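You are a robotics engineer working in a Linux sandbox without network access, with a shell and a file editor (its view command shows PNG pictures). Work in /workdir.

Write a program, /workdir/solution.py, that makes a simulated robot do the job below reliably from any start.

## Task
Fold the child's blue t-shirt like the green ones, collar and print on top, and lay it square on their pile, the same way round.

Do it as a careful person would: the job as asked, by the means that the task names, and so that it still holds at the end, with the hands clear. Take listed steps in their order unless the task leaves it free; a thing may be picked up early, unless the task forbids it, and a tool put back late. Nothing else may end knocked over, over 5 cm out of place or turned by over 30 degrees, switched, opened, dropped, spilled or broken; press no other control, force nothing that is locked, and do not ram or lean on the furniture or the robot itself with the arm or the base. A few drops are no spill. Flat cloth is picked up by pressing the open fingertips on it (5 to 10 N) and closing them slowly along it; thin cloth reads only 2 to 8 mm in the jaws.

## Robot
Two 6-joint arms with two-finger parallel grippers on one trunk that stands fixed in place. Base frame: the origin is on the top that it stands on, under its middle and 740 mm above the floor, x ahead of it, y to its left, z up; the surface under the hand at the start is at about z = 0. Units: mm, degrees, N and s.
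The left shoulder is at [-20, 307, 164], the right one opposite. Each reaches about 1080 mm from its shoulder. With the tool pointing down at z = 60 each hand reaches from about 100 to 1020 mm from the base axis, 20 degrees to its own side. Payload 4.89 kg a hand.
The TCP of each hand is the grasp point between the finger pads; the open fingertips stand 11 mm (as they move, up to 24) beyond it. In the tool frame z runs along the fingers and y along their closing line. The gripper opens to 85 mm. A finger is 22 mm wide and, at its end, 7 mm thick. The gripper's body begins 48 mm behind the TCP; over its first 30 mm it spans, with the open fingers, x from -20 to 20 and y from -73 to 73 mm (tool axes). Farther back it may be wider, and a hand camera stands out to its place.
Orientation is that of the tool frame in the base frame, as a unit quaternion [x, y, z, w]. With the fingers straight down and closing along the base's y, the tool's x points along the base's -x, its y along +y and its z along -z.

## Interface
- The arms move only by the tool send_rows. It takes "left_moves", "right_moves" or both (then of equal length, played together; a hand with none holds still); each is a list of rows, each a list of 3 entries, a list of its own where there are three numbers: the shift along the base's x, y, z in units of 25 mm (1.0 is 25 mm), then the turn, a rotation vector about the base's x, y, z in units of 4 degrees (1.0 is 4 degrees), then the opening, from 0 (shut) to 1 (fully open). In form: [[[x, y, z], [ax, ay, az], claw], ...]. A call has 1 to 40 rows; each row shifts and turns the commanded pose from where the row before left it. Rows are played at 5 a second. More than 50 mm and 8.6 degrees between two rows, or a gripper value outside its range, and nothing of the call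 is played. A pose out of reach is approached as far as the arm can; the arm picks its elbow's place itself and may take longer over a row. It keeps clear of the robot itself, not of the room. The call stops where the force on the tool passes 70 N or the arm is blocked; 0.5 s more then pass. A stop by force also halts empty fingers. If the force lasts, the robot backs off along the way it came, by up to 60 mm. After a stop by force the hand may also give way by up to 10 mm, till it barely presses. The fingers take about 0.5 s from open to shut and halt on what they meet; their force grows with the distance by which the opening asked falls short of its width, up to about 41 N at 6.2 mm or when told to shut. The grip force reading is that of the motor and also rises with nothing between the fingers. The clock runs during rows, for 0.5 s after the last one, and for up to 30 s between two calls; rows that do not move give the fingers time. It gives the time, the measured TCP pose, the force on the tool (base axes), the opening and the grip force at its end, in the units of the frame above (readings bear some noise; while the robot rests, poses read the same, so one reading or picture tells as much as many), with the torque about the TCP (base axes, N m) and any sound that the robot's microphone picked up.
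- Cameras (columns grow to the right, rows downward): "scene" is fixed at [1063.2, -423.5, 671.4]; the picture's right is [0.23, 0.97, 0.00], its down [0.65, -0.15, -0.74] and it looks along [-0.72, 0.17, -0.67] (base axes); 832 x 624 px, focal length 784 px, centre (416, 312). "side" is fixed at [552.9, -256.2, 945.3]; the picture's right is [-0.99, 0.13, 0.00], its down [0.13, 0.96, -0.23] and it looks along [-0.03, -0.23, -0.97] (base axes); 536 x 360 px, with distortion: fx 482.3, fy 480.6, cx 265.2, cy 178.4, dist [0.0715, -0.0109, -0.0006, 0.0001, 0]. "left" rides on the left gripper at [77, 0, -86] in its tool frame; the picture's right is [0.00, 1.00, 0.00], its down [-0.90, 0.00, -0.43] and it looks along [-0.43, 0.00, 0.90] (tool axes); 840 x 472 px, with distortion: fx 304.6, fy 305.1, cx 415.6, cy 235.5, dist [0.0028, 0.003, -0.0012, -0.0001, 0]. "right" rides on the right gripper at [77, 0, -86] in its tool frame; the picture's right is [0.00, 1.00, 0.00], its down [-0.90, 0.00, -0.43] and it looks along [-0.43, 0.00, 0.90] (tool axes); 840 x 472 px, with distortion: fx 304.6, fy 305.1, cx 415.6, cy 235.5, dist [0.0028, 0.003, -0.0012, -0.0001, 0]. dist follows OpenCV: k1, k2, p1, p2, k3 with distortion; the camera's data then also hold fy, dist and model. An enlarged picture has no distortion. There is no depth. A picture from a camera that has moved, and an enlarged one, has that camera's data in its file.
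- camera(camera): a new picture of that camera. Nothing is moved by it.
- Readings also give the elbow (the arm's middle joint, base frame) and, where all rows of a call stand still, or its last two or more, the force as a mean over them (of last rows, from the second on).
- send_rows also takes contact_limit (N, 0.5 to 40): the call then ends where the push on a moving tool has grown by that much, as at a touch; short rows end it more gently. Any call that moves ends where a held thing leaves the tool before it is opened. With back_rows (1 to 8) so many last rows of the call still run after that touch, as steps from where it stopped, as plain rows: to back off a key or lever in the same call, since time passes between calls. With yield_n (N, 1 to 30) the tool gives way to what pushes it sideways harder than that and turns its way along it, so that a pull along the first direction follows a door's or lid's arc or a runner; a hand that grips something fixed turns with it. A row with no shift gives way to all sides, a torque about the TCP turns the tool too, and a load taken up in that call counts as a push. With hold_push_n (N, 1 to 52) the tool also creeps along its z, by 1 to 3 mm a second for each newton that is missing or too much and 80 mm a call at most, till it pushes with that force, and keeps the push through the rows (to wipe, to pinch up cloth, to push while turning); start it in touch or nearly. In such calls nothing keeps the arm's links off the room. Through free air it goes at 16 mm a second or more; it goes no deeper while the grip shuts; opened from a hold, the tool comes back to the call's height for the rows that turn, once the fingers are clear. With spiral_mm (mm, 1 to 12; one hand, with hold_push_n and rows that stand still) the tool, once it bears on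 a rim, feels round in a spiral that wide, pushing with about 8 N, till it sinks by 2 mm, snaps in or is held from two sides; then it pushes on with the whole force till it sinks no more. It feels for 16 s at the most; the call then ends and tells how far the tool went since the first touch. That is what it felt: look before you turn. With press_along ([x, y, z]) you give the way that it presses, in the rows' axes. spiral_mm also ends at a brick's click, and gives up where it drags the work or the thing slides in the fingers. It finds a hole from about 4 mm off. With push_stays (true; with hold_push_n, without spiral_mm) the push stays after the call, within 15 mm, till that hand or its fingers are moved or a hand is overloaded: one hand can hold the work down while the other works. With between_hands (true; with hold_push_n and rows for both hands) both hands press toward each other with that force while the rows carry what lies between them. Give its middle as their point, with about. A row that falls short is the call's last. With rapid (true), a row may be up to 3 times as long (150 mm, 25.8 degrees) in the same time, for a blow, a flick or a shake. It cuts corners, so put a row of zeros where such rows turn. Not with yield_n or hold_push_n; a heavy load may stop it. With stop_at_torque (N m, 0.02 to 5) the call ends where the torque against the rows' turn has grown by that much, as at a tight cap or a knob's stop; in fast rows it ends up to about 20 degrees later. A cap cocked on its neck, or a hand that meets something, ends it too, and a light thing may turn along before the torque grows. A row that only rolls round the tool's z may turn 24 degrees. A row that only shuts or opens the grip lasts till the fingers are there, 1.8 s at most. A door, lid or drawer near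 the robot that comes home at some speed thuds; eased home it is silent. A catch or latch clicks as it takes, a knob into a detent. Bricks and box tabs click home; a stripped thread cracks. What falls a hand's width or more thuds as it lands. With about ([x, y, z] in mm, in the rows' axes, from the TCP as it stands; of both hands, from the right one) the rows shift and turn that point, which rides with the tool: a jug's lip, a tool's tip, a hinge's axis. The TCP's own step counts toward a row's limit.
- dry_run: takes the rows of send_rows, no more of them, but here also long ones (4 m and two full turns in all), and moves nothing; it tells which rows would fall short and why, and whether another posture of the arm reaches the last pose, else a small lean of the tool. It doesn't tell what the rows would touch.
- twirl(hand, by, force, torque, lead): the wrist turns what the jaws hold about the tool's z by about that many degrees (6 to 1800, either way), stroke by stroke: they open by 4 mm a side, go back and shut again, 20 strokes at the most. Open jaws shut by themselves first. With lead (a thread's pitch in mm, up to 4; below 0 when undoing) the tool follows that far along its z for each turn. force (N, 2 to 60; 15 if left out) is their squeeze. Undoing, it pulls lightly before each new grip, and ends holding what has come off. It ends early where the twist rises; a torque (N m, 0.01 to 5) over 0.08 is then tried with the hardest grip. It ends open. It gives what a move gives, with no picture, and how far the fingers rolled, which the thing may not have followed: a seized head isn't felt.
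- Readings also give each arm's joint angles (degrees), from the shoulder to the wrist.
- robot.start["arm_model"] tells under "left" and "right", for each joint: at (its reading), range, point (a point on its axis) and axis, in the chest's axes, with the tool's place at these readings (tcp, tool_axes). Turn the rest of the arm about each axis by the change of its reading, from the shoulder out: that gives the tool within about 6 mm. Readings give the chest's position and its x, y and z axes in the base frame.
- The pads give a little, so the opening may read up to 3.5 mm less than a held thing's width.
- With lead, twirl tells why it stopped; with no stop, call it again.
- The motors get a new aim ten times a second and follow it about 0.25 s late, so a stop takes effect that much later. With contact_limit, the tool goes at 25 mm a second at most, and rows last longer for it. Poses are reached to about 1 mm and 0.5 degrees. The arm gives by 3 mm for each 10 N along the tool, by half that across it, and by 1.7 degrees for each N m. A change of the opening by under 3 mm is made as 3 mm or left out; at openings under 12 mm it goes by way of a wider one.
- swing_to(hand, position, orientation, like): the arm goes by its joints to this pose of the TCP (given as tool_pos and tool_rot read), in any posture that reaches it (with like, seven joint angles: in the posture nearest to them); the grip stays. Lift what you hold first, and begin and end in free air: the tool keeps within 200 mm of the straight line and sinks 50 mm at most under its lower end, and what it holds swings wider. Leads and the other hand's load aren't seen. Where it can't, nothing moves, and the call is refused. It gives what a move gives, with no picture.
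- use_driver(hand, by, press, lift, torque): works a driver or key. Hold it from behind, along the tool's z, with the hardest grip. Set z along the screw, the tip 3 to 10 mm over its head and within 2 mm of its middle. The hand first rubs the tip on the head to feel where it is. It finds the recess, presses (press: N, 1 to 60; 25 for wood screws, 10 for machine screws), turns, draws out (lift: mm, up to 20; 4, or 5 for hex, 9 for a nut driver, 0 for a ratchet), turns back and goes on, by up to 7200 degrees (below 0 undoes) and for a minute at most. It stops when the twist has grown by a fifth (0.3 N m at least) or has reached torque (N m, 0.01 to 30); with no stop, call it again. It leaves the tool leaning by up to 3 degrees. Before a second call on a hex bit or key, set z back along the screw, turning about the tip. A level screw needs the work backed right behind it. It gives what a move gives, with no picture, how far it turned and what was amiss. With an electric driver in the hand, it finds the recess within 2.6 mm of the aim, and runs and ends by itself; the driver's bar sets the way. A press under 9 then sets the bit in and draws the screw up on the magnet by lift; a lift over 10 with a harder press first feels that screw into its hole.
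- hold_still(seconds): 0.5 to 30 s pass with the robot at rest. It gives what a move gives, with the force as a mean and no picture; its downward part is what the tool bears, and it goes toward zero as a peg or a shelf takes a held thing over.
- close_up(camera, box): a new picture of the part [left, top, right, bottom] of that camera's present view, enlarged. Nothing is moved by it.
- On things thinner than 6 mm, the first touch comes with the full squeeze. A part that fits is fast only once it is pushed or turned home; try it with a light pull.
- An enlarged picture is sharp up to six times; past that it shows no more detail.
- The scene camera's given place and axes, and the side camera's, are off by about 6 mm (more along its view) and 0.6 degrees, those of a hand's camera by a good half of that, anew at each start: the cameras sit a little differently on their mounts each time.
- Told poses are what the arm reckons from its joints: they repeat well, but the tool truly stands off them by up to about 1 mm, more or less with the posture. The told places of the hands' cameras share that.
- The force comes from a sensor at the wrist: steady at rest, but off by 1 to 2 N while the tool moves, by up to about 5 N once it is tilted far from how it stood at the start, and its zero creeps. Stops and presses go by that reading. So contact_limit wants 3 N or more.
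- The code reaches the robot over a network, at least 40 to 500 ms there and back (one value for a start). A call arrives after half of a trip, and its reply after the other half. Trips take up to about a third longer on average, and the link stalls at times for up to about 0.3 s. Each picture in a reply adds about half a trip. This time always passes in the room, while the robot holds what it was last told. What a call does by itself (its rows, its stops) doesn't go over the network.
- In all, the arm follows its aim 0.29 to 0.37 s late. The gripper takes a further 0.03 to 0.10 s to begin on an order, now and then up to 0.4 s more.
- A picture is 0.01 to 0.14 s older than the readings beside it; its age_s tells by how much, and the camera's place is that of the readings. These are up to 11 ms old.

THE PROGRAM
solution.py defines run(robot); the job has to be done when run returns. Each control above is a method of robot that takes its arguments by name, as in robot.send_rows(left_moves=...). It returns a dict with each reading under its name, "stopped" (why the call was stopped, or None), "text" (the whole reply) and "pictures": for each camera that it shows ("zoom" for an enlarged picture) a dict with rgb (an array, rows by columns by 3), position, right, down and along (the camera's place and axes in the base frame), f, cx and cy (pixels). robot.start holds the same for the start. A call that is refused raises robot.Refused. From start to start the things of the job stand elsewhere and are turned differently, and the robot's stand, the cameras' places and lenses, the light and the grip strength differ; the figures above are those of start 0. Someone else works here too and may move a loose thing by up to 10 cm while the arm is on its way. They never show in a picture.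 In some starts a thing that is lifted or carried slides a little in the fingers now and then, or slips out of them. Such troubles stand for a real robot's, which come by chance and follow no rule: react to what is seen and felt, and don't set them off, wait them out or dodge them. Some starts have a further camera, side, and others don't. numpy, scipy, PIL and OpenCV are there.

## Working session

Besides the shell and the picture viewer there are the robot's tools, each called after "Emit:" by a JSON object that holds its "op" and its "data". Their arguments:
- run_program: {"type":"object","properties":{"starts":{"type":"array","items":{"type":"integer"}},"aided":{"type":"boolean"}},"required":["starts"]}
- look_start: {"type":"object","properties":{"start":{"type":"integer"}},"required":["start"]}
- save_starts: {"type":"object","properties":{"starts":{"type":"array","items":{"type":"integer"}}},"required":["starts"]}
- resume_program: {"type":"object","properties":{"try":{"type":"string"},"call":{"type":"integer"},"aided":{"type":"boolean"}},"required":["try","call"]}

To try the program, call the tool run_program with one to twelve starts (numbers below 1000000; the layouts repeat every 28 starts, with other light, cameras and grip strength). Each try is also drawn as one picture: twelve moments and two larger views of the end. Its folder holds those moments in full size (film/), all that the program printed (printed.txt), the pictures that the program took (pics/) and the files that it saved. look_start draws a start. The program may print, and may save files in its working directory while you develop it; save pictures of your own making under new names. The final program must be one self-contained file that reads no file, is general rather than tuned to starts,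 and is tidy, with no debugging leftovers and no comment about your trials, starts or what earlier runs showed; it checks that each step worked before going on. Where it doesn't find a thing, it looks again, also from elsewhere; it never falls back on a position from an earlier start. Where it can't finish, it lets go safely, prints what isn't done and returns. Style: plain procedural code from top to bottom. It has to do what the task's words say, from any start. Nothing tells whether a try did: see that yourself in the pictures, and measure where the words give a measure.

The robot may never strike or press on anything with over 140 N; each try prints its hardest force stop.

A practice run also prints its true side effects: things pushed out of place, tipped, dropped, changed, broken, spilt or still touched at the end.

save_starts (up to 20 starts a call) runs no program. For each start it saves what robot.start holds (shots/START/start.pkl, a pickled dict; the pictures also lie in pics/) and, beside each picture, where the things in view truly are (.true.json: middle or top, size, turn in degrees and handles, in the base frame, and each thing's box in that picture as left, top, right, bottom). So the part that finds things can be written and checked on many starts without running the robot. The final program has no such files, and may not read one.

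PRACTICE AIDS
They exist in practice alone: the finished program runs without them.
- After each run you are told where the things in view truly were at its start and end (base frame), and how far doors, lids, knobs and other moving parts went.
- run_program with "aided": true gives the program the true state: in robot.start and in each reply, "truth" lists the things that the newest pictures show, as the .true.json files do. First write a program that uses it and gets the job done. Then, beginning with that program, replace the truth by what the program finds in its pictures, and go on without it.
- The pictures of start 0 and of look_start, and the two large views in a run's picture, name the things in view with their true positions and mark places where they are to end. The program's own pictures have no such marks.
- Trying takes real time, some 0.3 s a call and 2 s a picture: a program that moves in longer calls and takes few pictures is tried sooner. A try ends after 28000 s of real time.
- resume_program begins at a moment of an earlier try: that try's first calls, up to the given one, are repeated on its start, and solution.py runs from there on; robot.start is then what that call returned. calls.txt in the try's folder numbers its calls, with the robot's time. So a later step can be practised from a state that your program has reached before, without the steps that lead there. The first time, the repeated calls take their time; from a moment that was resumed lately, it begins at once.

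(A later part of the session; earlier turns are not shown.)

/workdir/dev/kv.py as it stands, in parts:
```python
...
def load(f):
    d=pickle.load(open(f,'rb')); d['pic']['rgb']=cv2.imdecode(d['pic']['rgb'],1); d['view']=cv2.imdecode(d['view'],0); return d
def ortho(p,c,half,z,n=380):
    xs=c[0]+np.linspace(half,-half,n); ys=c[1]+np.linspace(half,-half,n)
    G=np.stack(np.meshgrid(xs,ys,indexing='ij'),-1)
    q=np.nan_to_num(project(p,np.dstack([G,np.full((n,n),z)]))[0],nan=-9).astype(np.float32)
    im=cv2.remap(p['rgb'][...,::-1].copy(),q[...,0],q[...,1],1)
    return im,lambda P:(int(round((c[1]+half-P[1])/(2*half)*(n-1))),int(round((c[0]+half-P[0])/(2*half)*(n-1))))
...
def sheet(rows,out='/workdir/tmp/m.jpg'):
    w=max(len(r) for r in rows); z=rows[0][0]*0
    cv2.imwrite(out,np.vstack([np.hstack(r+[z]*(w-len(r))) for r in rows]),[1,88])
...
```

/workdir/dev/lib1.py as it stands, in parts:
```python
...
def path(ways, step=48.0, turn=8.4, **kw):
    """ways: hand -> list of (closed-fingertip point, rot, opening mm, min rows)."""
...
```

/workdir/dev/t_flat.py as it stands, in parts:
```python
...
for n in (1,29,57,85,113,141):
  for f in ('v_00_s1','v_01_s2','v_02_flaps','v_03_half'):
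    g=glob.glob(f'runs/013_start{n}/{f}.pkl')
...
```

```bash
cd /workdir && awk '/^spread/{f=1} f' runs/014_start5/log.txt | grep -v -E "^   T|^  pic|^still" | cut -c1-210 | head -90
```

```text
spread (125 18) -4.5 406 17 -220 230 131980
beyond -1 77
beyond -1 135
plan 17 (right (163 161 4.0 176 0.0 0.0 28) (153 32 10 176 1.2 15 0.0)) (left (449 202 46 -4.5 0.0 0.0 28) (430 -41 52 -4.5 1.2 15 0.0))
  #41 t=92.3 real 10 (l (449 203 139) w27.6 F (0.4 0.1 1.2) off329) (r (162 162 98) w28.5 F (-0.1 -0.1 0.1) off544) 
  #44 t=94.9 real 5 (l (450 203 70) w27.6 F (0.3 -0.5 0.7) off70) (r (163 161 28) w28.5 F (0.2 0.0 0.8) off70) 
  #45 t=96.4 real 13 (l (450 202 66) w27.9 F (-0.9 0.1 9.1) off1) (r (163 161 26) w28.8 F (-0.6 -0.8 7.7) off1) 
  #46 t=107.4 real 103 (l (449 203 64) w0.0 F (-0.3 0.0 0.5) off1) (r (163 162 27) w2.7 F (-0.1 -1.5 7.2) off1) 
  #47 t=110.4 real 22 (l (449 203 154) w27.9 F (-0.1 -0.6 0.2) off90) (r (163 162 114) w27.6 F (0.0 -0.3 -0.5) off90) 
  #48 t=116.7 real 7 (l (426 0.8 401) w84.9 F (-0.9 1.5 -0.4) off324) (r (400 -470 324) w84.9 F (0.2 0.1 0.0) off707) 
  #50 t=119.2 real 2 (l (583 1.9 402) w84.9 F (-0.3 0.5 -0.4) off161) (r (400 -470 324) w84.9 F (0.3 0.2 -0.2) off1) 
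body (128 27) -6.4
beyond -1 62
beyond -1 123
plan 18 (right (170 150 4.0 174 0.0 0.0 33) (160 59 10 174 1.7 15 0.0)) (left (456 185 46 -6.4 0.0 0.0 33) (433 -26 52 -6.4 1.7 15 0.0))
  #52 t=126.6 real 8 (l (455 186 138) w33.3 F (0.3 -0.6 0.5) off344) (r (170 150 96) w32.7 F (0.1 0.0 0.2) off700) 
  #55 t=129.5 real 8 (l (455 185 69) w33.3 F (0.1 -0.4 -0.3) off70) (r (170 150 27) w33.3 F (-0.1 -0.1 1.0) off69) 
  #56 t=131.0 real 16 (l (455 185 66) w33.6 F (-2.0 -0.3 9.1) off2) (r (170 151 26) w33.3 F (-0.3 -0.8 6.7) off0) 
  #57 t=142.4 real 116 (l (455 185 64) w0.0 F (-0.4 0.5 1.9) off1) (r (170 150 27) w5.7 F (-0.3 -1.4 7.5) off1) 
  #58 t=145.1 real 21 (l (454 185 154) w32.7 F (0.1 -0.2 0.4) off90) (r (170 150 114) w33.6 F (0.0 0.1 -0.5) off90) 
  #59 t=151.4 real 8 (l (429 2.0 401) w82.8 F (-0.9 1.3 -0.1) off312) (r (399 -472 324) w83.1 F (0.4 0.2 -0.3) off694) 
  #61 t=153.9 real 3 (l (586 4.0 401) w82.8 F (-0.6 0.5 -0.4) off161) (r (399 -471 324) w83.1 F (0.1 0.3 -0.2) off2) 
body (130 35) -9.1
beyond -1 54
beyond -1 122
plan 18 (right (176 143 4.0 171 0.0 0.0 38) (165 78 10 171 2.4 15 0.0)) (left (445 175 46 -9.1 0.0 0.0 38) (413 -24 52 -9.1 2.4 15 0.0))
  #63 t=161.5 real 10 (l (444 176 137) w37.5 F (0.1 -0.8 -0.1) off343) (r (175 142 96) w37.2 F (0.1 0.1 -0.3) off693) 
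  #66 t=164.2 real 6 (l (444 176 68) w37.5 F (0.4 -0.8 0.2) off69) (r (175 142 26) w37.5 F (-0.1 0.0 0.8) off69) 
  #67 t=165.7 real 15 (l (444 175 65) w38.4 F (-2.0 -0.5 10) off1) (r (175 142 25) w37.5 F (-0.6 -0.4 5.5) off2) 
  #68 t=168.1 real 23 (l (444 176 63) w0.0 F (0.1 -0.5 0.1) off2) (r (175 142 27) w4.5 F (0.2 0.6 4.8) off2) 
  #69 t=170.6 real 20 (l (444 176 153) w38.1 F (-0.2 -0.8 -0.3) off91) (r (174 142 114) w38.4 F (-0.1 -0.3 -0.7) off90) 
  #70 t=176.9 real 8 (l (399 470 325) w84.9 F (0.6 -0.3 -0.2) off343) (r (430 -1.1 401) w85.2 F (-0.5 0.3 0.4) off406) 
  #72 t=179.3 real 3 (l (400 470 324) w84.9 F (0.6 -0.4 -0.2) off1) (r (588 -3.1 402) w85.2 F (-0.6 -0.1 0.1) off160) 
body (128 42) -10
beyond -1 52
beyond -1 120
plan 17 (right (174 144 4.0 170 0.0 0.0 43) (165 89 10 170 2.5 15 0.0)) (left (438 175 46 -10 0.0 0.0 43) (406 -14 52 -10 2.5 15 0.0))
  #74 t=187.7 real 11 (l (437 174 138) w44.7 F (0.3 -0.6 0.0) off352) (r (174 143 95) w42.3 F (0.2 -0.4 0.2) off530) 
  #77 t=190.4 real 5 (l (438 174 68) w44.7 F (-0.4 -0.8 0.3) off70) (r (174 143 25) w42.3 F (0.0 -0.2 0.1) off69) 
  #78 t=192.0 real 14 (l (437 174 61) w44.7 F (0.4 -0.7 0.5) off1) (r (174 143 24) w42.9 F (-0.8 -1.2 8.2) off1) 
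  #79 t=193.8 real 19 (l (437 174 55) w44.7 F (-0.5 0.2 1.7) off0) (r (174 144 24) w42.9 F (-0.6 -1.3 7.8) off0) 
  #80 t=195.9 real 24 (l (436 175 48) w44.7 F (0.5 -0.2 1.2) off0) (r (174 144 24) w42.9 F (-0.4 -1.3 7.4) off0) 
  #81 t=198.5 real 35 (l (437 174 41) w44.7 F (-1.8 0.3 1.4) off0) (r (174 144 24) w42.9 F (-0.6 -1.2 7.3) off0) 
  #82 t=205.7 real 73 (l (437 175 42) w2.1 F (0.0 -0.7 0.6) off2) (r (174 143 26) w3.9 F (-0.6 -0.8 7.7) off2) 
  #83 t=209.8 real 50 (l (404 -20 75) w2.1 F (-0.5 -0.3 0.7) off194) (r (163 82 34) w3.9 F (-0.2 -0.2 0.1) off56) 
  #84 t=212.0 real 21 (l (404 -28 163) w42.9 F (-1.0 -0.4 -1.2) off90) (r (162 74 122) w43.2 F (-0.4 -0.5 -0.9) off89) 
  #85 t=219.4 real 11 (l (427 3.4 401) w85.2 F (-1.5 0.5 -0.6) off242) (r (399 -471 324) w84.9 F (0.0 0.0 -0.1) off632) 
body (126 40) -10
beyond -1 0.7
beyond -1 8.0
beyond 1 74
beyond 1 145
plan 17 (right (128 -105 4.0 170 0.0 0.0 28) (150 17 10 170 -2.7 -15 0.0)) (left (407 -233 4.0 -10 0.0 0.0 28) (454 30 52 -10 -2.7 -15 0.0))
  #87 t=229.0 real 12 (l (406 -233 97) w27.9 F (0.3 -0.6 0.4) off387) (r (127 -106 97) w27.9 F (0.2 0.0 0.0) off508) 
  #90 t=231.8 real 6 (l (407 -233 27) w27.9 F (-0.3 -1.4 0.7) off69) (r (126 -105 27) w27.9 F (0.2 -0.2 0.6) off69) 
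  #91 t=233.3 real 16 (l (407 -233 26) w28.5 F (-1.3 0.3 8.0) off0) (r (127 -104 26) w27.9 F (-0.6 -0.3 7.4) off2) 
  #92 t=239.8 real 77 (l (407 -233 26) w2.4 F (0.3 0.5 6.8) off1) (r (127 -105 26) w2.4 F (-0.7 -0.2 10) off1) 
  #93 t=244.3 real 43 (l (454 37 74) w2.4 F (0.1 -1.4 1.3) off272) (r (150 22 33) w2.4 F (0.8 0.0 0.7) off124) 
  #94 t=246.5 real 21 (l (456 44 163) w28.5 F (0.2 -1.3 0.8) off90) (r (152 29 122) w28.5 F (0.2 0.1 0.3) off90) 
  #95 t=252.7 real 8 (l (400 470 323) w85.2 F (0.2 -0.8 -0.3) off464) (r (425 -1.4 401) w85.2 F (-0.6 -0.2 0.3) off387) 
body (120 34) -6.0
beyond 1 -0.2
beyond 1 27
plan 18 (left (435 -96 46 -6.0 0.0 0.0 33) (438 -76 52 -6.0 -1.6 -15 0.0))
  #97 t=258.1 real 7 (l (435 -96 138) w32.7 F (-0.6 -0.6 0.9) off597) (r (400 -471 323) w85.2 F (0.2 0.0 -0.2) off476) 
  #99 t=260.3 real 5 (l (435 -96 69) w32.7 F (-1.1 -1.1 2.5) off69) 
  #100 t=261.9 real 12 (l (435 -96 68) w32.7 F (-1.3 -0.8 6.4) off1) 
  #101 t=268.6 real 71 (l (435 -96 69) w5.1 F (-1.1 -1.0 5.3) off1) 
  #102 t=270.7 real 25 (l (438 -69 75) w5.1 F (-1.0 -1.0 2.0) off23) 
  #103 t=272.7 real 17 (l (438 -61 164) w33.3 F (-0.2 -1.4 0.1) off89) 
  #104 t=274.9 real 5 (l (422 9.3 401) w85.2 F (-1.2 0.4 -1.0) off253) (r (400 -471 324) w85.2 F (0.0 -0.2 -0.1) off1) 
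body (121 32) -6.2
beyond 1 -0.2
beyond 1 20
strip (117 34) -8.2 403 13
plan 15 (left (508 46 48 82 -1.4 -10 36) (116 102 18 82 0.9 -10 0.0)) (right (481 -84 30 82 1.4 10 36) (105 -29 18 82 1.4 10 0.0))
  #106 t=279.4 real 7 (l (508 50 142) w36.0 F (0.0 -1.4 0.5) off280) (r (480 -87 124) w35.7 F (-0.6 -0.5 -0.1) off442) 
  #109 t=282.1 real 15 (l (508 50 72) w36.0 F (0.0 -1.4 0.5) off70) (r (480 -89 56) w37.2 F (0.5 -2.6 4.3) off70) 
  #110 t=283.6 real 16 (l (508 50 69) w36.3 F (-0.8 -0.6 8.7) off1) (r (480 -89 54) w37.2 F (0.3 -2.1 3.2) off1) 
  #111 t=285.4 real 19 (l (509 50 69) w36.3 F (-0.7 -0.9 7.2) off0) (r (480 -89 51) w37.2 F (0.4 -1.5 3.9) off0) 
  #112 t=292.4 real 64 (l (508 50 70) w7.2 F (-3.8 0.0 7.8) off1) (r (480 -88 51) w0.0 F (0.0 -0.2 -0.5) off1) 
  #113 t=295.4 real 27 (l (509 56 157) w35.7 F (0.3 -1.3 0.1) off90) (r (479 -94 140) w36.0 F (-0.5 -0.3 -0.8) off90) 
  #114 t=299.1 real 5 (l (352 16 400) w85.2 F (-0.8 0.2 -0.4) off299) (r (400 -470 324) w85.2 F (-0.1 0.2 -0.4) off430) 
strip (124 34) -6.4 379 27
plan 15 (left (485 55 48 84 -1.1 -10 41) (101 97 18 84 -1.1 -10 0.0)) (right (440 -73 48 84 1.1 10 41) (117 -37 18 84 1.1 10 0.0))
  #116 t=303.7 real 6 (l (484 59 140) w41.1 F (0.5 -0.6 0.0) off299) (r (439 -76 142) w41.1 F (-0.6 -0.3 -0.2) off438) 
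  #119 t=306.4 real 7 (l (484 59 72) w41.1 F (0.8 -0.7 1.7) off69) (r (439 -76 72) w41.1 F (-0.1 -0.5 -0.1) off70) 
  #120 t=307.9 real 19 (l (484 59 69) w41.1 F (-0.3 -0.7 5.0) off1) (r (438 -76 68) w42.0 F (-1.4 -1.2 9.1) off1) 
  #121 t=315.1 real 108 (l (484 59 71) w6.3 F (-0.2 -2.1 5.2) off2) (r (440 -77 69) w3.3 F (0.6 -3.0 7.8) off2) 
  #122 t=319.9 real 53 (l (101 102 42) w6.0 F (0.3 -0.6 1.3) off387) (r (115 -41 41) w3.3 F (-0.3 -0.2 0.8) off326) 
```

```bash
cd /workdir && python - <<'E'
import sys; sys.path.insert(0,'dev')
from kv import *
rows=[]
for r,fs in (('009',['v_01_s2']),('010',['v_01_s2']),('011',['v_01_s2']),('012',['v_01_s2','v_02_untuck']),('013',['v_01_s2'])):
  for f in fs:
    row=[]
    for n in (1,29,57,85,113,141):
        g=glob.glob(f'runs/{r}_start{n}/{f}.pkl')
        if not g: row.append(np.zeros((300,300,3),np.uint8)); continue
        im,_=ortho(pickle.load(open(g[0],'rb')),(400,-60),280,5,300); cv2.putText(im,f'{r} {n} {f}',(3,13),0,.45,(0,255,255),1); row.append(im)
    rows.append(row)
sheet(rows)
E
for r in 009 010 012 013; do echo == $r; sed -n '/^def run/,$p' runs/${r}_start1/solution.py | sed -n '/look("s1"/,/look("flap/p' | grep -v "^ *print" | head -32 | cut -c1-220; done; grep -A6 "^def variant" runs/013_start1/solution.py
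```

```text
== 009
    look("s1",380)
    a,b,neck=frame(); u=unit(a-b); n=np.array([u[1],-u[0]]); n*=np.sign(n@(neck-a)); yc=(a[1]+b[1])/2
    if var==3:
        flap({"left":a-u*14+n*22},1,92,yc,"along",25)
        go("left",[420,250,150])
        flap({"right":b+u*14+n*22},-1,92,yc,"along",25)
        look("hemfold",380)
        m=(a+b)/2; pl,pr=m+u*68+n*20,m-u*68+n*20; w=60
        go2((P(pl,130),down(0)),(P(pr,130),down(0)))
        pinch({"left":(pl,down(-90+180)),"right":(pr,down(-90))},30,thick=6)
    else:
        pl,pr=a-u*20+n*18,b+u*20+n*18; w=128
        go2((P(pl,130),down(0)),(P(pr,130),down(0)))
        pinch({"left":(pl,down(0)),"right":(pr,down(0))},26)
    x0=200
    path({"left":[(P(pl,100),),([380,Y0+w,440],),([x0,Y0+w,440],)],"right":[(P(pr,100),),([380,Y0-w,440],),([x0,Y0-w,440],)]})
    yl,yr=stretch()
    if var==3: hangpics("hemhang")
    if var<4: lay([(x0,400),(x0+60,311),(x0+320,46),(x0+385,8)],yl,yr)
    else: lay([(x0,400),(x0+60,311),(x0+190,185),(x0+130,170),(x0+60,105),(x0+25,40),(x0+18,12)],yl,yr)
    release(HANDS,30)
    look("s2",400 if var<4 else 320)
    a,b,neck=frame(); m=(a+b)/2; yc=(m[1]+neck[1])/2; xh=m[0]; xn=neck[0]-10
    if var in(0,1):
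        for s,mode,tilt in (((1,"perp",0),(-1,"along",0)) if var==0 else ((1,"along",25),(-1,"perp",30))):
            far,near=("left","right") if s==1 else ("right","left")
            hc=a if s==1 else b
            sp={far:hc+[-22,-s*14],near:np.array([xn+105,yc+s*165])}
            path({h:[(P(p,150),down(0))] for h,p in sp.items()})
            flap(sp,s,92,yc,mode,tilt)
            look("flap%d"%s)
== 010
    C=look("s1",380)
    a=C[(C@[1,1]).argmax()]; b=C[(C@[1,-1]).argmax()]; u=unit(a-b); n=np.array([u[1],-u[0]]); n*=-np.sign(n[0])
    pl,pr=a-u*18+n*11,b+u*18+n*11; w=125
    go2((P(pl,130),down(0),26),(P(pr,130),down(0),26))
    pinch({"left":(pl,down(0)),"right":(pr,down(0))},26)
    x0=200
    path({"left":[(P(pl,100),),([380,Y0+w,450],),([x0,Y0+w,450],)],"right":[(P(pr,100),),([380,Y0-w,450],),([x0,Y0-w,450],)]})
    yl,yr=stretch()
    lay([(x0,405),(x0+60,320),(x0+320,50),(x0+400,8)],yl,yr)
    release(HANDS,30)
    C=look("s2",400)
    mid=C[(C[:,0]>400)&(C[:,0]<500)]; yc=(mid[:,1].max()+mid[:,1].min())/2
    mode,t0,t1,inset=[("along",25,50,14),("along",0,45,7),("perp",0,35,9),("along",25,25,12),("along",20,45,12),("along",30,60,16)][var]
    for s in(1,-1):
        far,near=("left","right") if s==1 else ("right","left")
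        hc=C[(C@[1,s]).argmax()]; q=C[abs(C[:,0]-(hc[0]-20))<3]; he=q[(q[:,1]*s).argmax()]
        se=C[(C[:,1]*s)>(C[:,1]*s).max()-3].mean(0); print("edge",he,se,yc)
        if var==4:
            for e in((se,96),(he,88)):
                flap({far:e},s,0,yc,mode,t0,t1,inset)
            if s==1: go("left",[420,250,150],down(0))
        else: flap({far:(he,88),near:(se,96)},s,0,yc,mode,t0,t1,inset)
        if s==1 and var!=4: go2(([400,250,200],down(0)),([400,-250,200],down(0)))
    C=look("flaps",400,8)
== 012
    C=look("s1",380)
    a=C[(C@[1,1]).argmax()]; b=C[(C@[1,-1]).argmax()]; u=unit(a-b); n=np.array([u[1],-u[0]]); n*=-np.sign(n[0])
    pl,pr=a-u*18+n*11,b+u*18+n*11; w=125
    go2((P(pl,130),down(0),26),(P(pr,130),down(0),26))
    pinch({"left":(pl,down(0)),"right":(pr,down(0))},26)
    x0=200
    if var in(0,4,5):
        path({"left":[(P(pl,100),),([380,Y0+w,450],),([x0,Y0+w,450],)],"right":[(P(pr,100),),([380,Y0-w,450],),([x0,Y0-w,450],)]})
        yl,yr=stretch()
        if var==4:
            path({h:[(tip(h)+[0,0,dz],) for dz in(90,-30,90,-30,0)] for h in HANDS},step=140,rapid=True)
            S["r"]=robot.hold_still(seconds=0.5); snap("left","hangL")
        lay([(x0,405),(x0+60,320),(x0+320,50),(x0+400,8)],yl,yr)
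    else:
        H,xo={1:(345,200),2:(300,150),3:(385,230)}[var]
        path({"left":[(P(pl,60),),([420,Y0+w,200],),([320,Y0+w,H-20],)],"right":[(P(pr,60),),([420,Y0-w,200],),([320,Y0-w,H-20],)]})
        yl,yr=stretch()
        lay([(240,H),(xo,H-10),(300,H-25),(470,165),(560,50),(600,8)],yl,yr)
    release(HANDS,30)
    C=look("s2",400); un=var in(0,5)
    if un:
        ins,pts=(9,[(5,40),(15,75),(40,48),(65,14)]) if var==0 else (45,[(5,45),(25,95),(45,55),(60,16)])
        sp={h:C[(C[:,1]*s)>(C[:,1]*s).max()-3].mean(0)-[0,s*ins] for h,s in(("left",1),("right",-1))}
        path({h:[(P(p,140),down(0),26)] for h,p in sp.items()})
        pinch({h:(p,down(0)) for h,p in sp.items()},26)
        path({h:[(P(sp[h]-[0,s*d],z),) for d,z in pts] for h,s in(("left",1),("right",-1))},step=20)
        release(HANDS,26)
        C=look("untuck",400)
    mid=C[(C[:,0]>400)&(C[:,0]<500)]; yc=(mid[:,1].max()+mid[:,1].min())/2
    mode,t0,inset="perp",0,9; t1,Us,Uh=15,99,80
    for s in(1,-1):
        far,near=("left","right") if s==1 else ("right","left")
== 013
    C=look("s1",380)
    a=C[(C@[1,1]).argmax()]; b=C[(C@[1,-1]).argmax()]; u=unit(a-b); n=np.array([u[1],-u[0]]); n*=-np.sign(n[0])
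    pl,pr=a-u*18+n*11,b+u*18+n*11; w=125
    go2((P(pl,130),down(0),26),(P(pr,130),down(0),26))
    pinch({"left":(pl,down(0)),"right":(pr,down(0))},26)
    H,xo=[(300,150),(285,150),(300,190),(280,110),(315,130),(290,170)][var]
    path({"left":[(P(pl,60),),([420,Y0+w,200],),([320,Y0+w,H-20],)],"right":[(P(pr,60),),([420,Y0-w,200],),([320,Y0-w,H-20],)]})
    yl,yr=stretch()
    lay([(240,H),(xo,H-10),(300,H-25),(470,165),(560,50),(600,8)],yl,yr)
    release(HANDS,30)
    C=look("s2",400); un=False
    mid=C[(C[:,0]>400)&(C[:,0]<500)]; yc=(mid[:,1].max()+mid[:,1].min())/2
    mode,t0,inset="perp",0,9; t1,Us,Uh=15,95,77
    for s in(1,-1):
        far,near=("left","right") if s==1 else ("right","left")
        hc=C[(C@[1,s]).argmax()]; q=C[abs(C[:,0]-(hc[0]-20))<3]; he=q[(q[:,1]*s).argmax()]
        se=C[(C[:,1]*s)>(C[:,1]*s).max()-3].mean(0); print("edge",he,se,yc)
        flap({far:(he,Uh,0),near:(se,Us,210 if un else 0)},s,0,yc,mode,t0,t1,inset)
        if s==1: go2(([400,250,200],down(0)),([400,-250,200],down(0)))
    C=look("flaps",400,8)
def variant(robot):
    p=robot.start["pictures"]["scene"]["position"]
    return int(np.argmin([np.linalg.norm(p-np.array(s)) for s in SIG]))
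Y0=-60
def look(tag,x=400,z=4):
    go2(([400,330,260],down(-30),40),([x+50,Y0,380],down(0,-25),85)); return cloud(snap("right",tag),z)
def pinch(spots,w,thick=3,hover=50):
```

View /workdir/tmp/m.jpg

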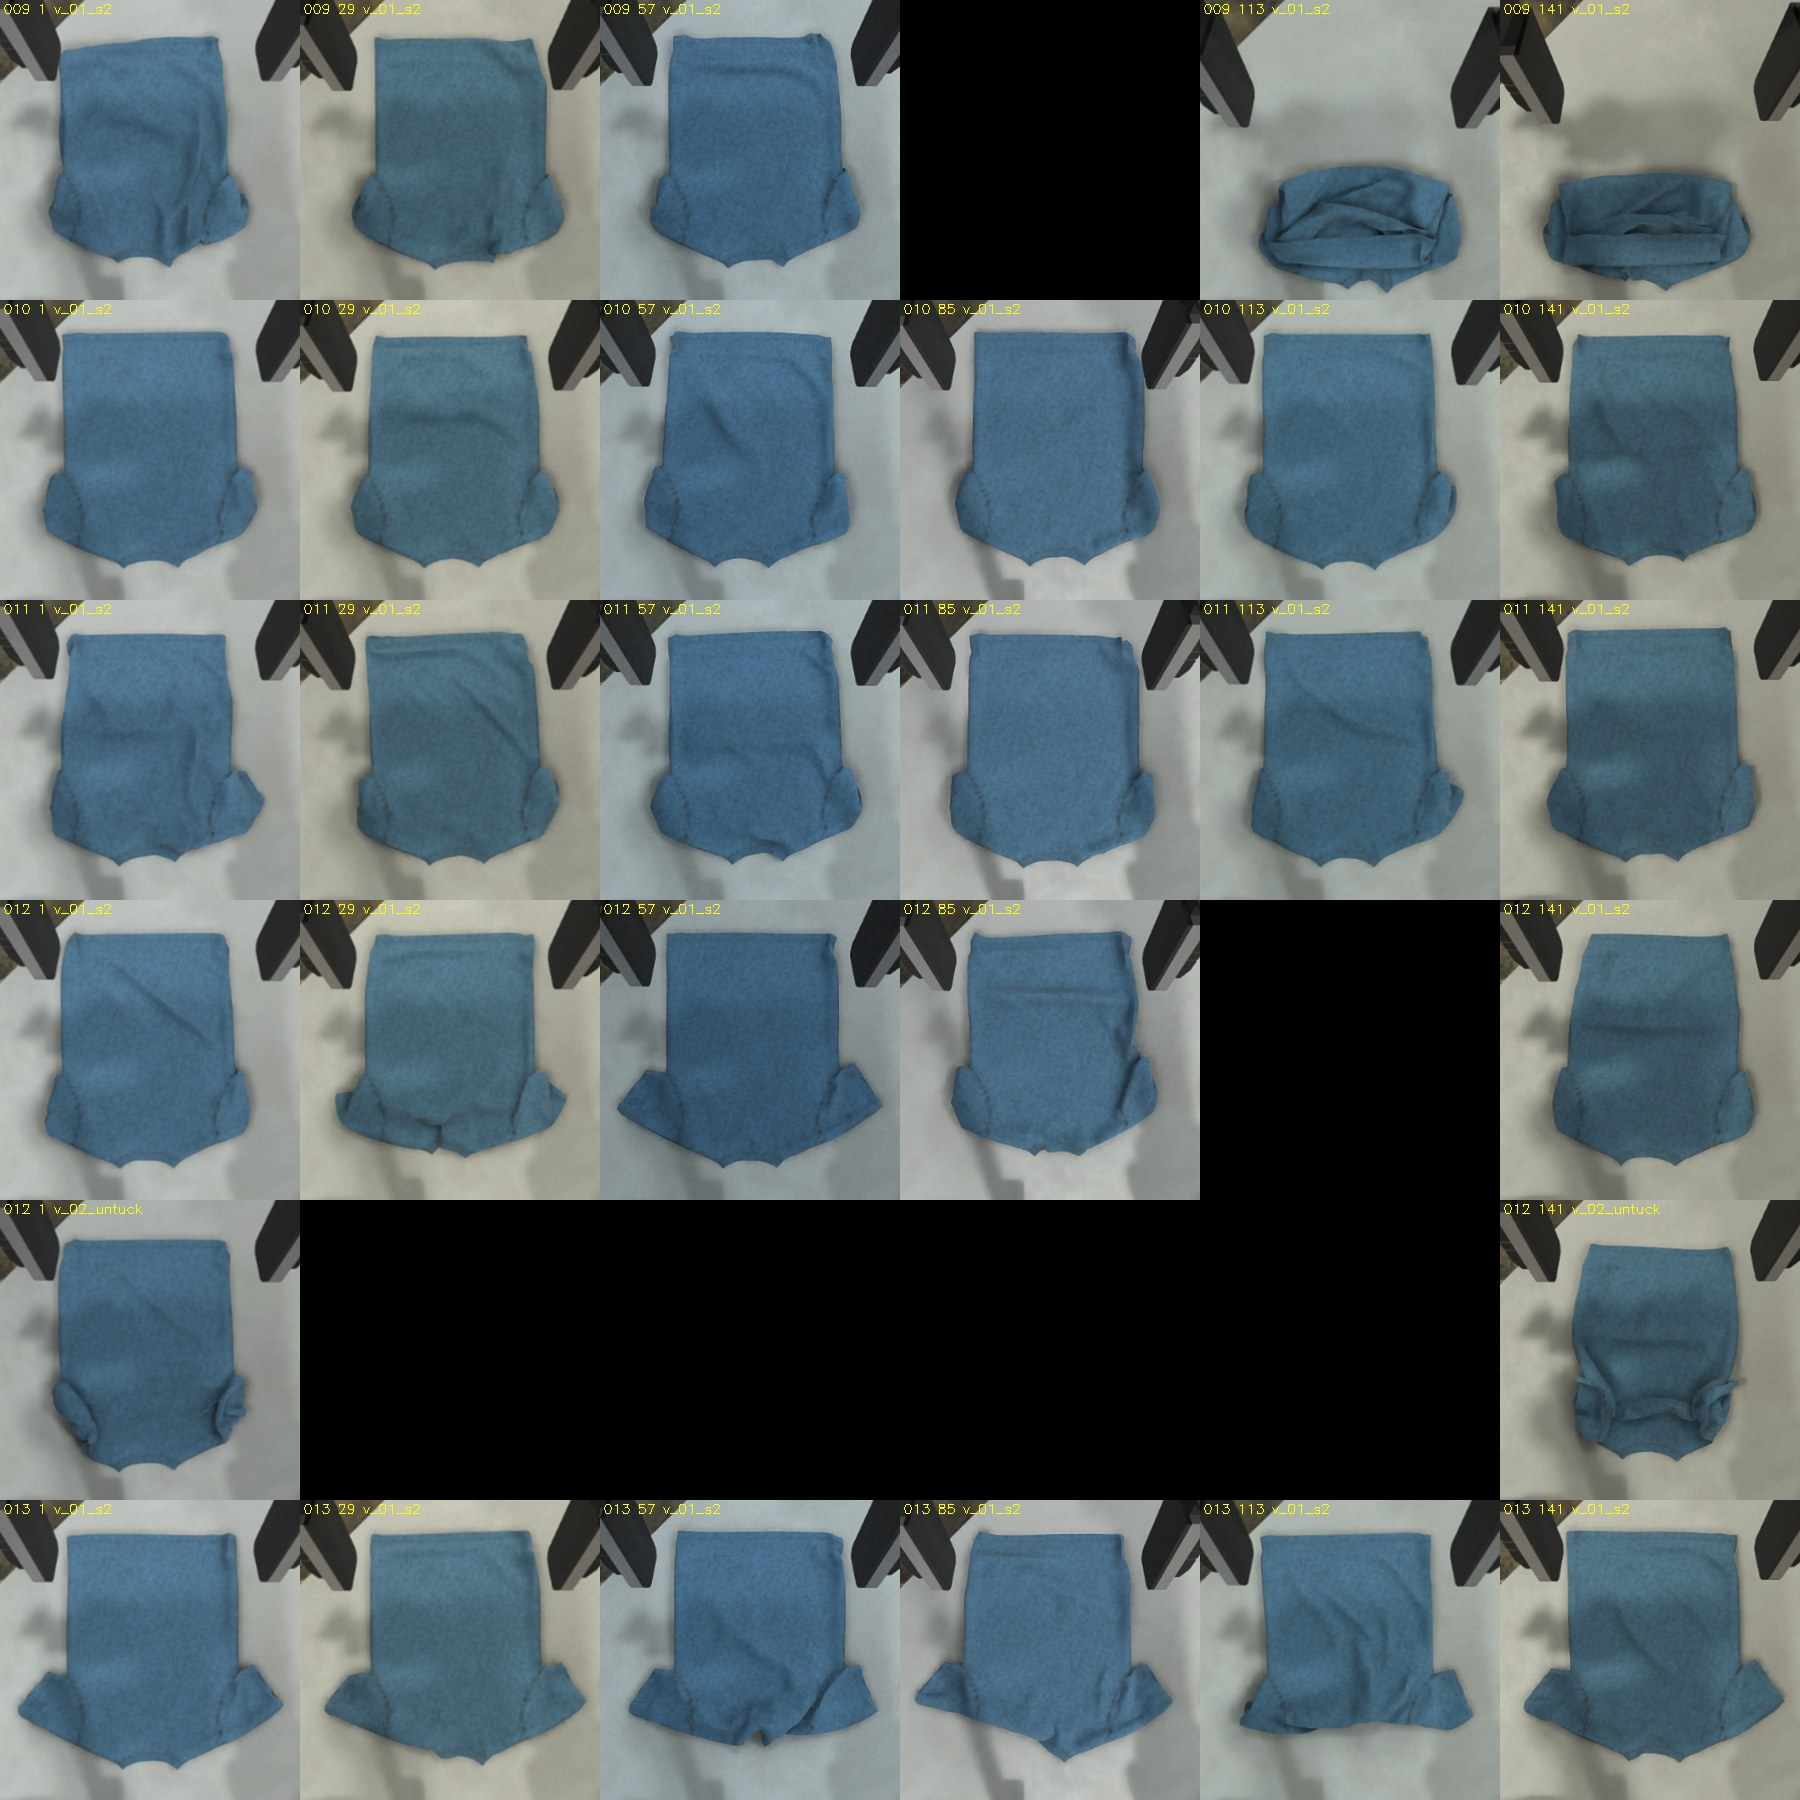

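```bash
cd /workdir && python - <<'E'
import sys; sys.path.insert(0,'dev')
from kv import *
rows=[]
for r,f,c,h in (('010','v_02_flaps',(400,-60),250),('010','v_03_half',(330,-60),170),('011','v_02_flaps',(400,-60),250),('011','v_03_half',(330,-60),170),('011','v_05_end',(300,-490),170),('013','v_02_flaps',(400,-60),250)):
    row=[]
    for n in (1,29,57,85,113,141):
        g=glob.glob(f'runs/{r}_start{n}/{f}.pkl')
        if not g: row.append(np.zeros((310,310,3),np.uint8)); continue
        im,_=ortho(pickle.load(open(g[0],'rb')),c,h,10 if 'end' not in f else 55,310); cv2.putText(im,f'{r} {n} {f}',(3,13),0,.45,(0,255,255),1); row.append(im)
    rows.append(row)
sheet(rows)
E
for r in 010 011 013; do for n in 1 29 57 85 113 141; do echo $r $n $(grep -h -E "flaps|half" runs/${r}_start$n/printed.txt runs/${r}_start$n/log.txt | cut -c1-150 | head -2); done; done
```

```text
010 1 T flaps [[615, -63, 16], [596, -105, 20], [308, -99, 28], [292, -31, 9], [198, -44, 2]] 0.47 43.0 T half [[203, -58, 49], [172, -103, 6], [297, -96, 26], [287, -32, 8], [196, -42, 2]] 0.23 49.0
010 29 T flaps [[611, -33, 13], [602, -129, 6], [293, -103, 27], [314, -60, 15], [209, -57, 2]] 0.43 53.0 T half [[235, -8, 41], [236, -117, 29], [279, -105, 17], [301, -59, 14], [196, -65, 2]] 0.22 68.0
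010 57 T flaps [[619, -26, 22], [614, -92, 13], [299, -100, 16], [319, -8, 27], [205, -42, 3]] 0.54 33.0 T half [[622, -20, 10], [619, -82, 9], [578, -71, 19], [462, -9, 38], [651, -36, 22]] 0.27 56.0
010 85 T flaps [[631, -85, 20], [610, -135, 13], [304, -115, 20], [315, -51, 17], [210, -59, 4]] 0.44 41.0 T half [[625, -87, 14], [603, -137, 9], [555, -157, 21], [529, -27, 10], [678, -59, 2]] 0.24 44.0
010 113 T flaps [[553, 102, 13], [554, -202, 2], [316, -69, 26], [266, -28, 16], [186, -58, 2]] 0.54 51.0 T half [[387, -161, 15], [252, -146, 25], [287, -76, 24], [250, -24, 16], [165, -32, 2]] 0.31 75.0
010 141 T flaps [[597, -20, 10], [605, -125, 18], [305, -101, 15], [330, 8, 19], [199, -56, 2]] 0.54 45.0 T half [[599, -19, 8], [606, -120, 10], [549, -83, 6], [505, 24, 30], [662, -59, 2]] 0.31 53.0
011 1 T flaps [[590, -9, 9], [606, -95, 16], [301, -40, 10], [278, 46, 26], [201, -43, 3]] 0.55 38.0 T half [[381, -142, 30], [241, -88, 31], [293, -41, 10], [276, 44, 23], [193, -34, 4]] 0.31 52.0
011 29 T flaps [[610, -54, 9], [611, -84, 14], [332, -80, 18], [269, 3, 25], [203, -58, 2]] 0.49 36.0 T half [[207, -47, 10], [233, -86, 35], [329, -81, 16], [266, -1, 12], [202, -58, 2]] 0.25 46.0
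011 57 T flaps [[612, -66, 18], [610, -92, 13], [323, -87, 29], [313, -21, 24], [211, -60, 2]] 0.5 37.0 T half [[182, -75, 26], [192, -104, 7], [302, -85, 24], [301, -20, 19], [207, -64, 2]] 0.25 48.0
011 85 T flaps [[619, -66, 17], [612, -91, 15], [318, -110, 12], [305, -10, 32], [200, -49, 2]] 0.5 47.0 T half [[224, -30, 63], [226, -107, 44], [317, -107, 11], [284, -8, 18], [198, -53, 5]] 0.24 63.0
011 113 T flaps [[618, -53, 17], [606, -80, 12], [319, -46, 19], [277, 17, 29], [202, -47, 4]] 0.5 33.0 T half [[620, -47, 12], [610, -83, 11], [320, -46, 19], [278, 17, 29], [203, -47, 3]] 0.5 33.0
011 141 T flaps [[611, -48, 15], [623, -95, 14], [304, -113, 27], [292, -9, 28], [203, -57, 3]] 0.53 32.0 T half [[196, -78, 5], [221, -98, 26], [300, -114, 20], [284, -15, 19], [204, -63, 2]] 0.26 45.0
013 1 T flaps [[606, -69, 8], [609, -63, 20], [290, -21, 10], [285, -113, 15], [200, -47, 2]] 0.51 28.0 T half [[602, -51, 8], [603, -46, 20], [553, -52, 19], [553, -108, 14], [570, -133, 25]] 0.27 54.0
013 29 T flaps [[615, -64, 13], [599, -81, 15], [299, -26, 19], [281, -99, 18], [202, -57, 2]] 0.51 32.0 T half [[614, -5, 11], [614, -29, 14], [508, -71, 12], [547, -107, 16], [542, -202, 25]] 0.31 63.0
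013 57 T flaps [[623, -72, 17], [598, -80, 17], [300, -45, 20], [284, -112, 16], [218, -57, 3]] 0.49 39.0 T half [[617, -75, 15], [589, -84, 15], [554, -78, 20], [483, -60, 6], [656, -59, 11]] 0.27 43.0
013 85 T flaps [[624, 62, 3], [603, -90, 17], [302, -25, 11], [310, 190, 4], [234, -40, 7]] 0.68 26.0 T half [[299, 57, 25], [269, -93, 19], [309, -24, 8], [314, 190, 4], [237, -40, 8]] 0.38 51.0
013 113 T flaps [[608, -36, 17], [609, -68, 18], [279, -24, 34], [279, -27, 31], [312, -61, 7]] 0.44 46.0 T half [[285, -43, 44], [290, -81, 28], [289, -28, 33], [288, -32, 31], [321, -65, 4]] 0.24 54.0
013 141 T flaps [[614, -67, 10], [611, -73, 23], [300, -28, 9], [311, -91, 21], [206, -54, 2]] 0.51 33.0 T half [[247, -64, 12], [245, -79, 5], [309, -27, 9], [321, -90, 15], [218, -55, 2]] 0.28 41.0
```

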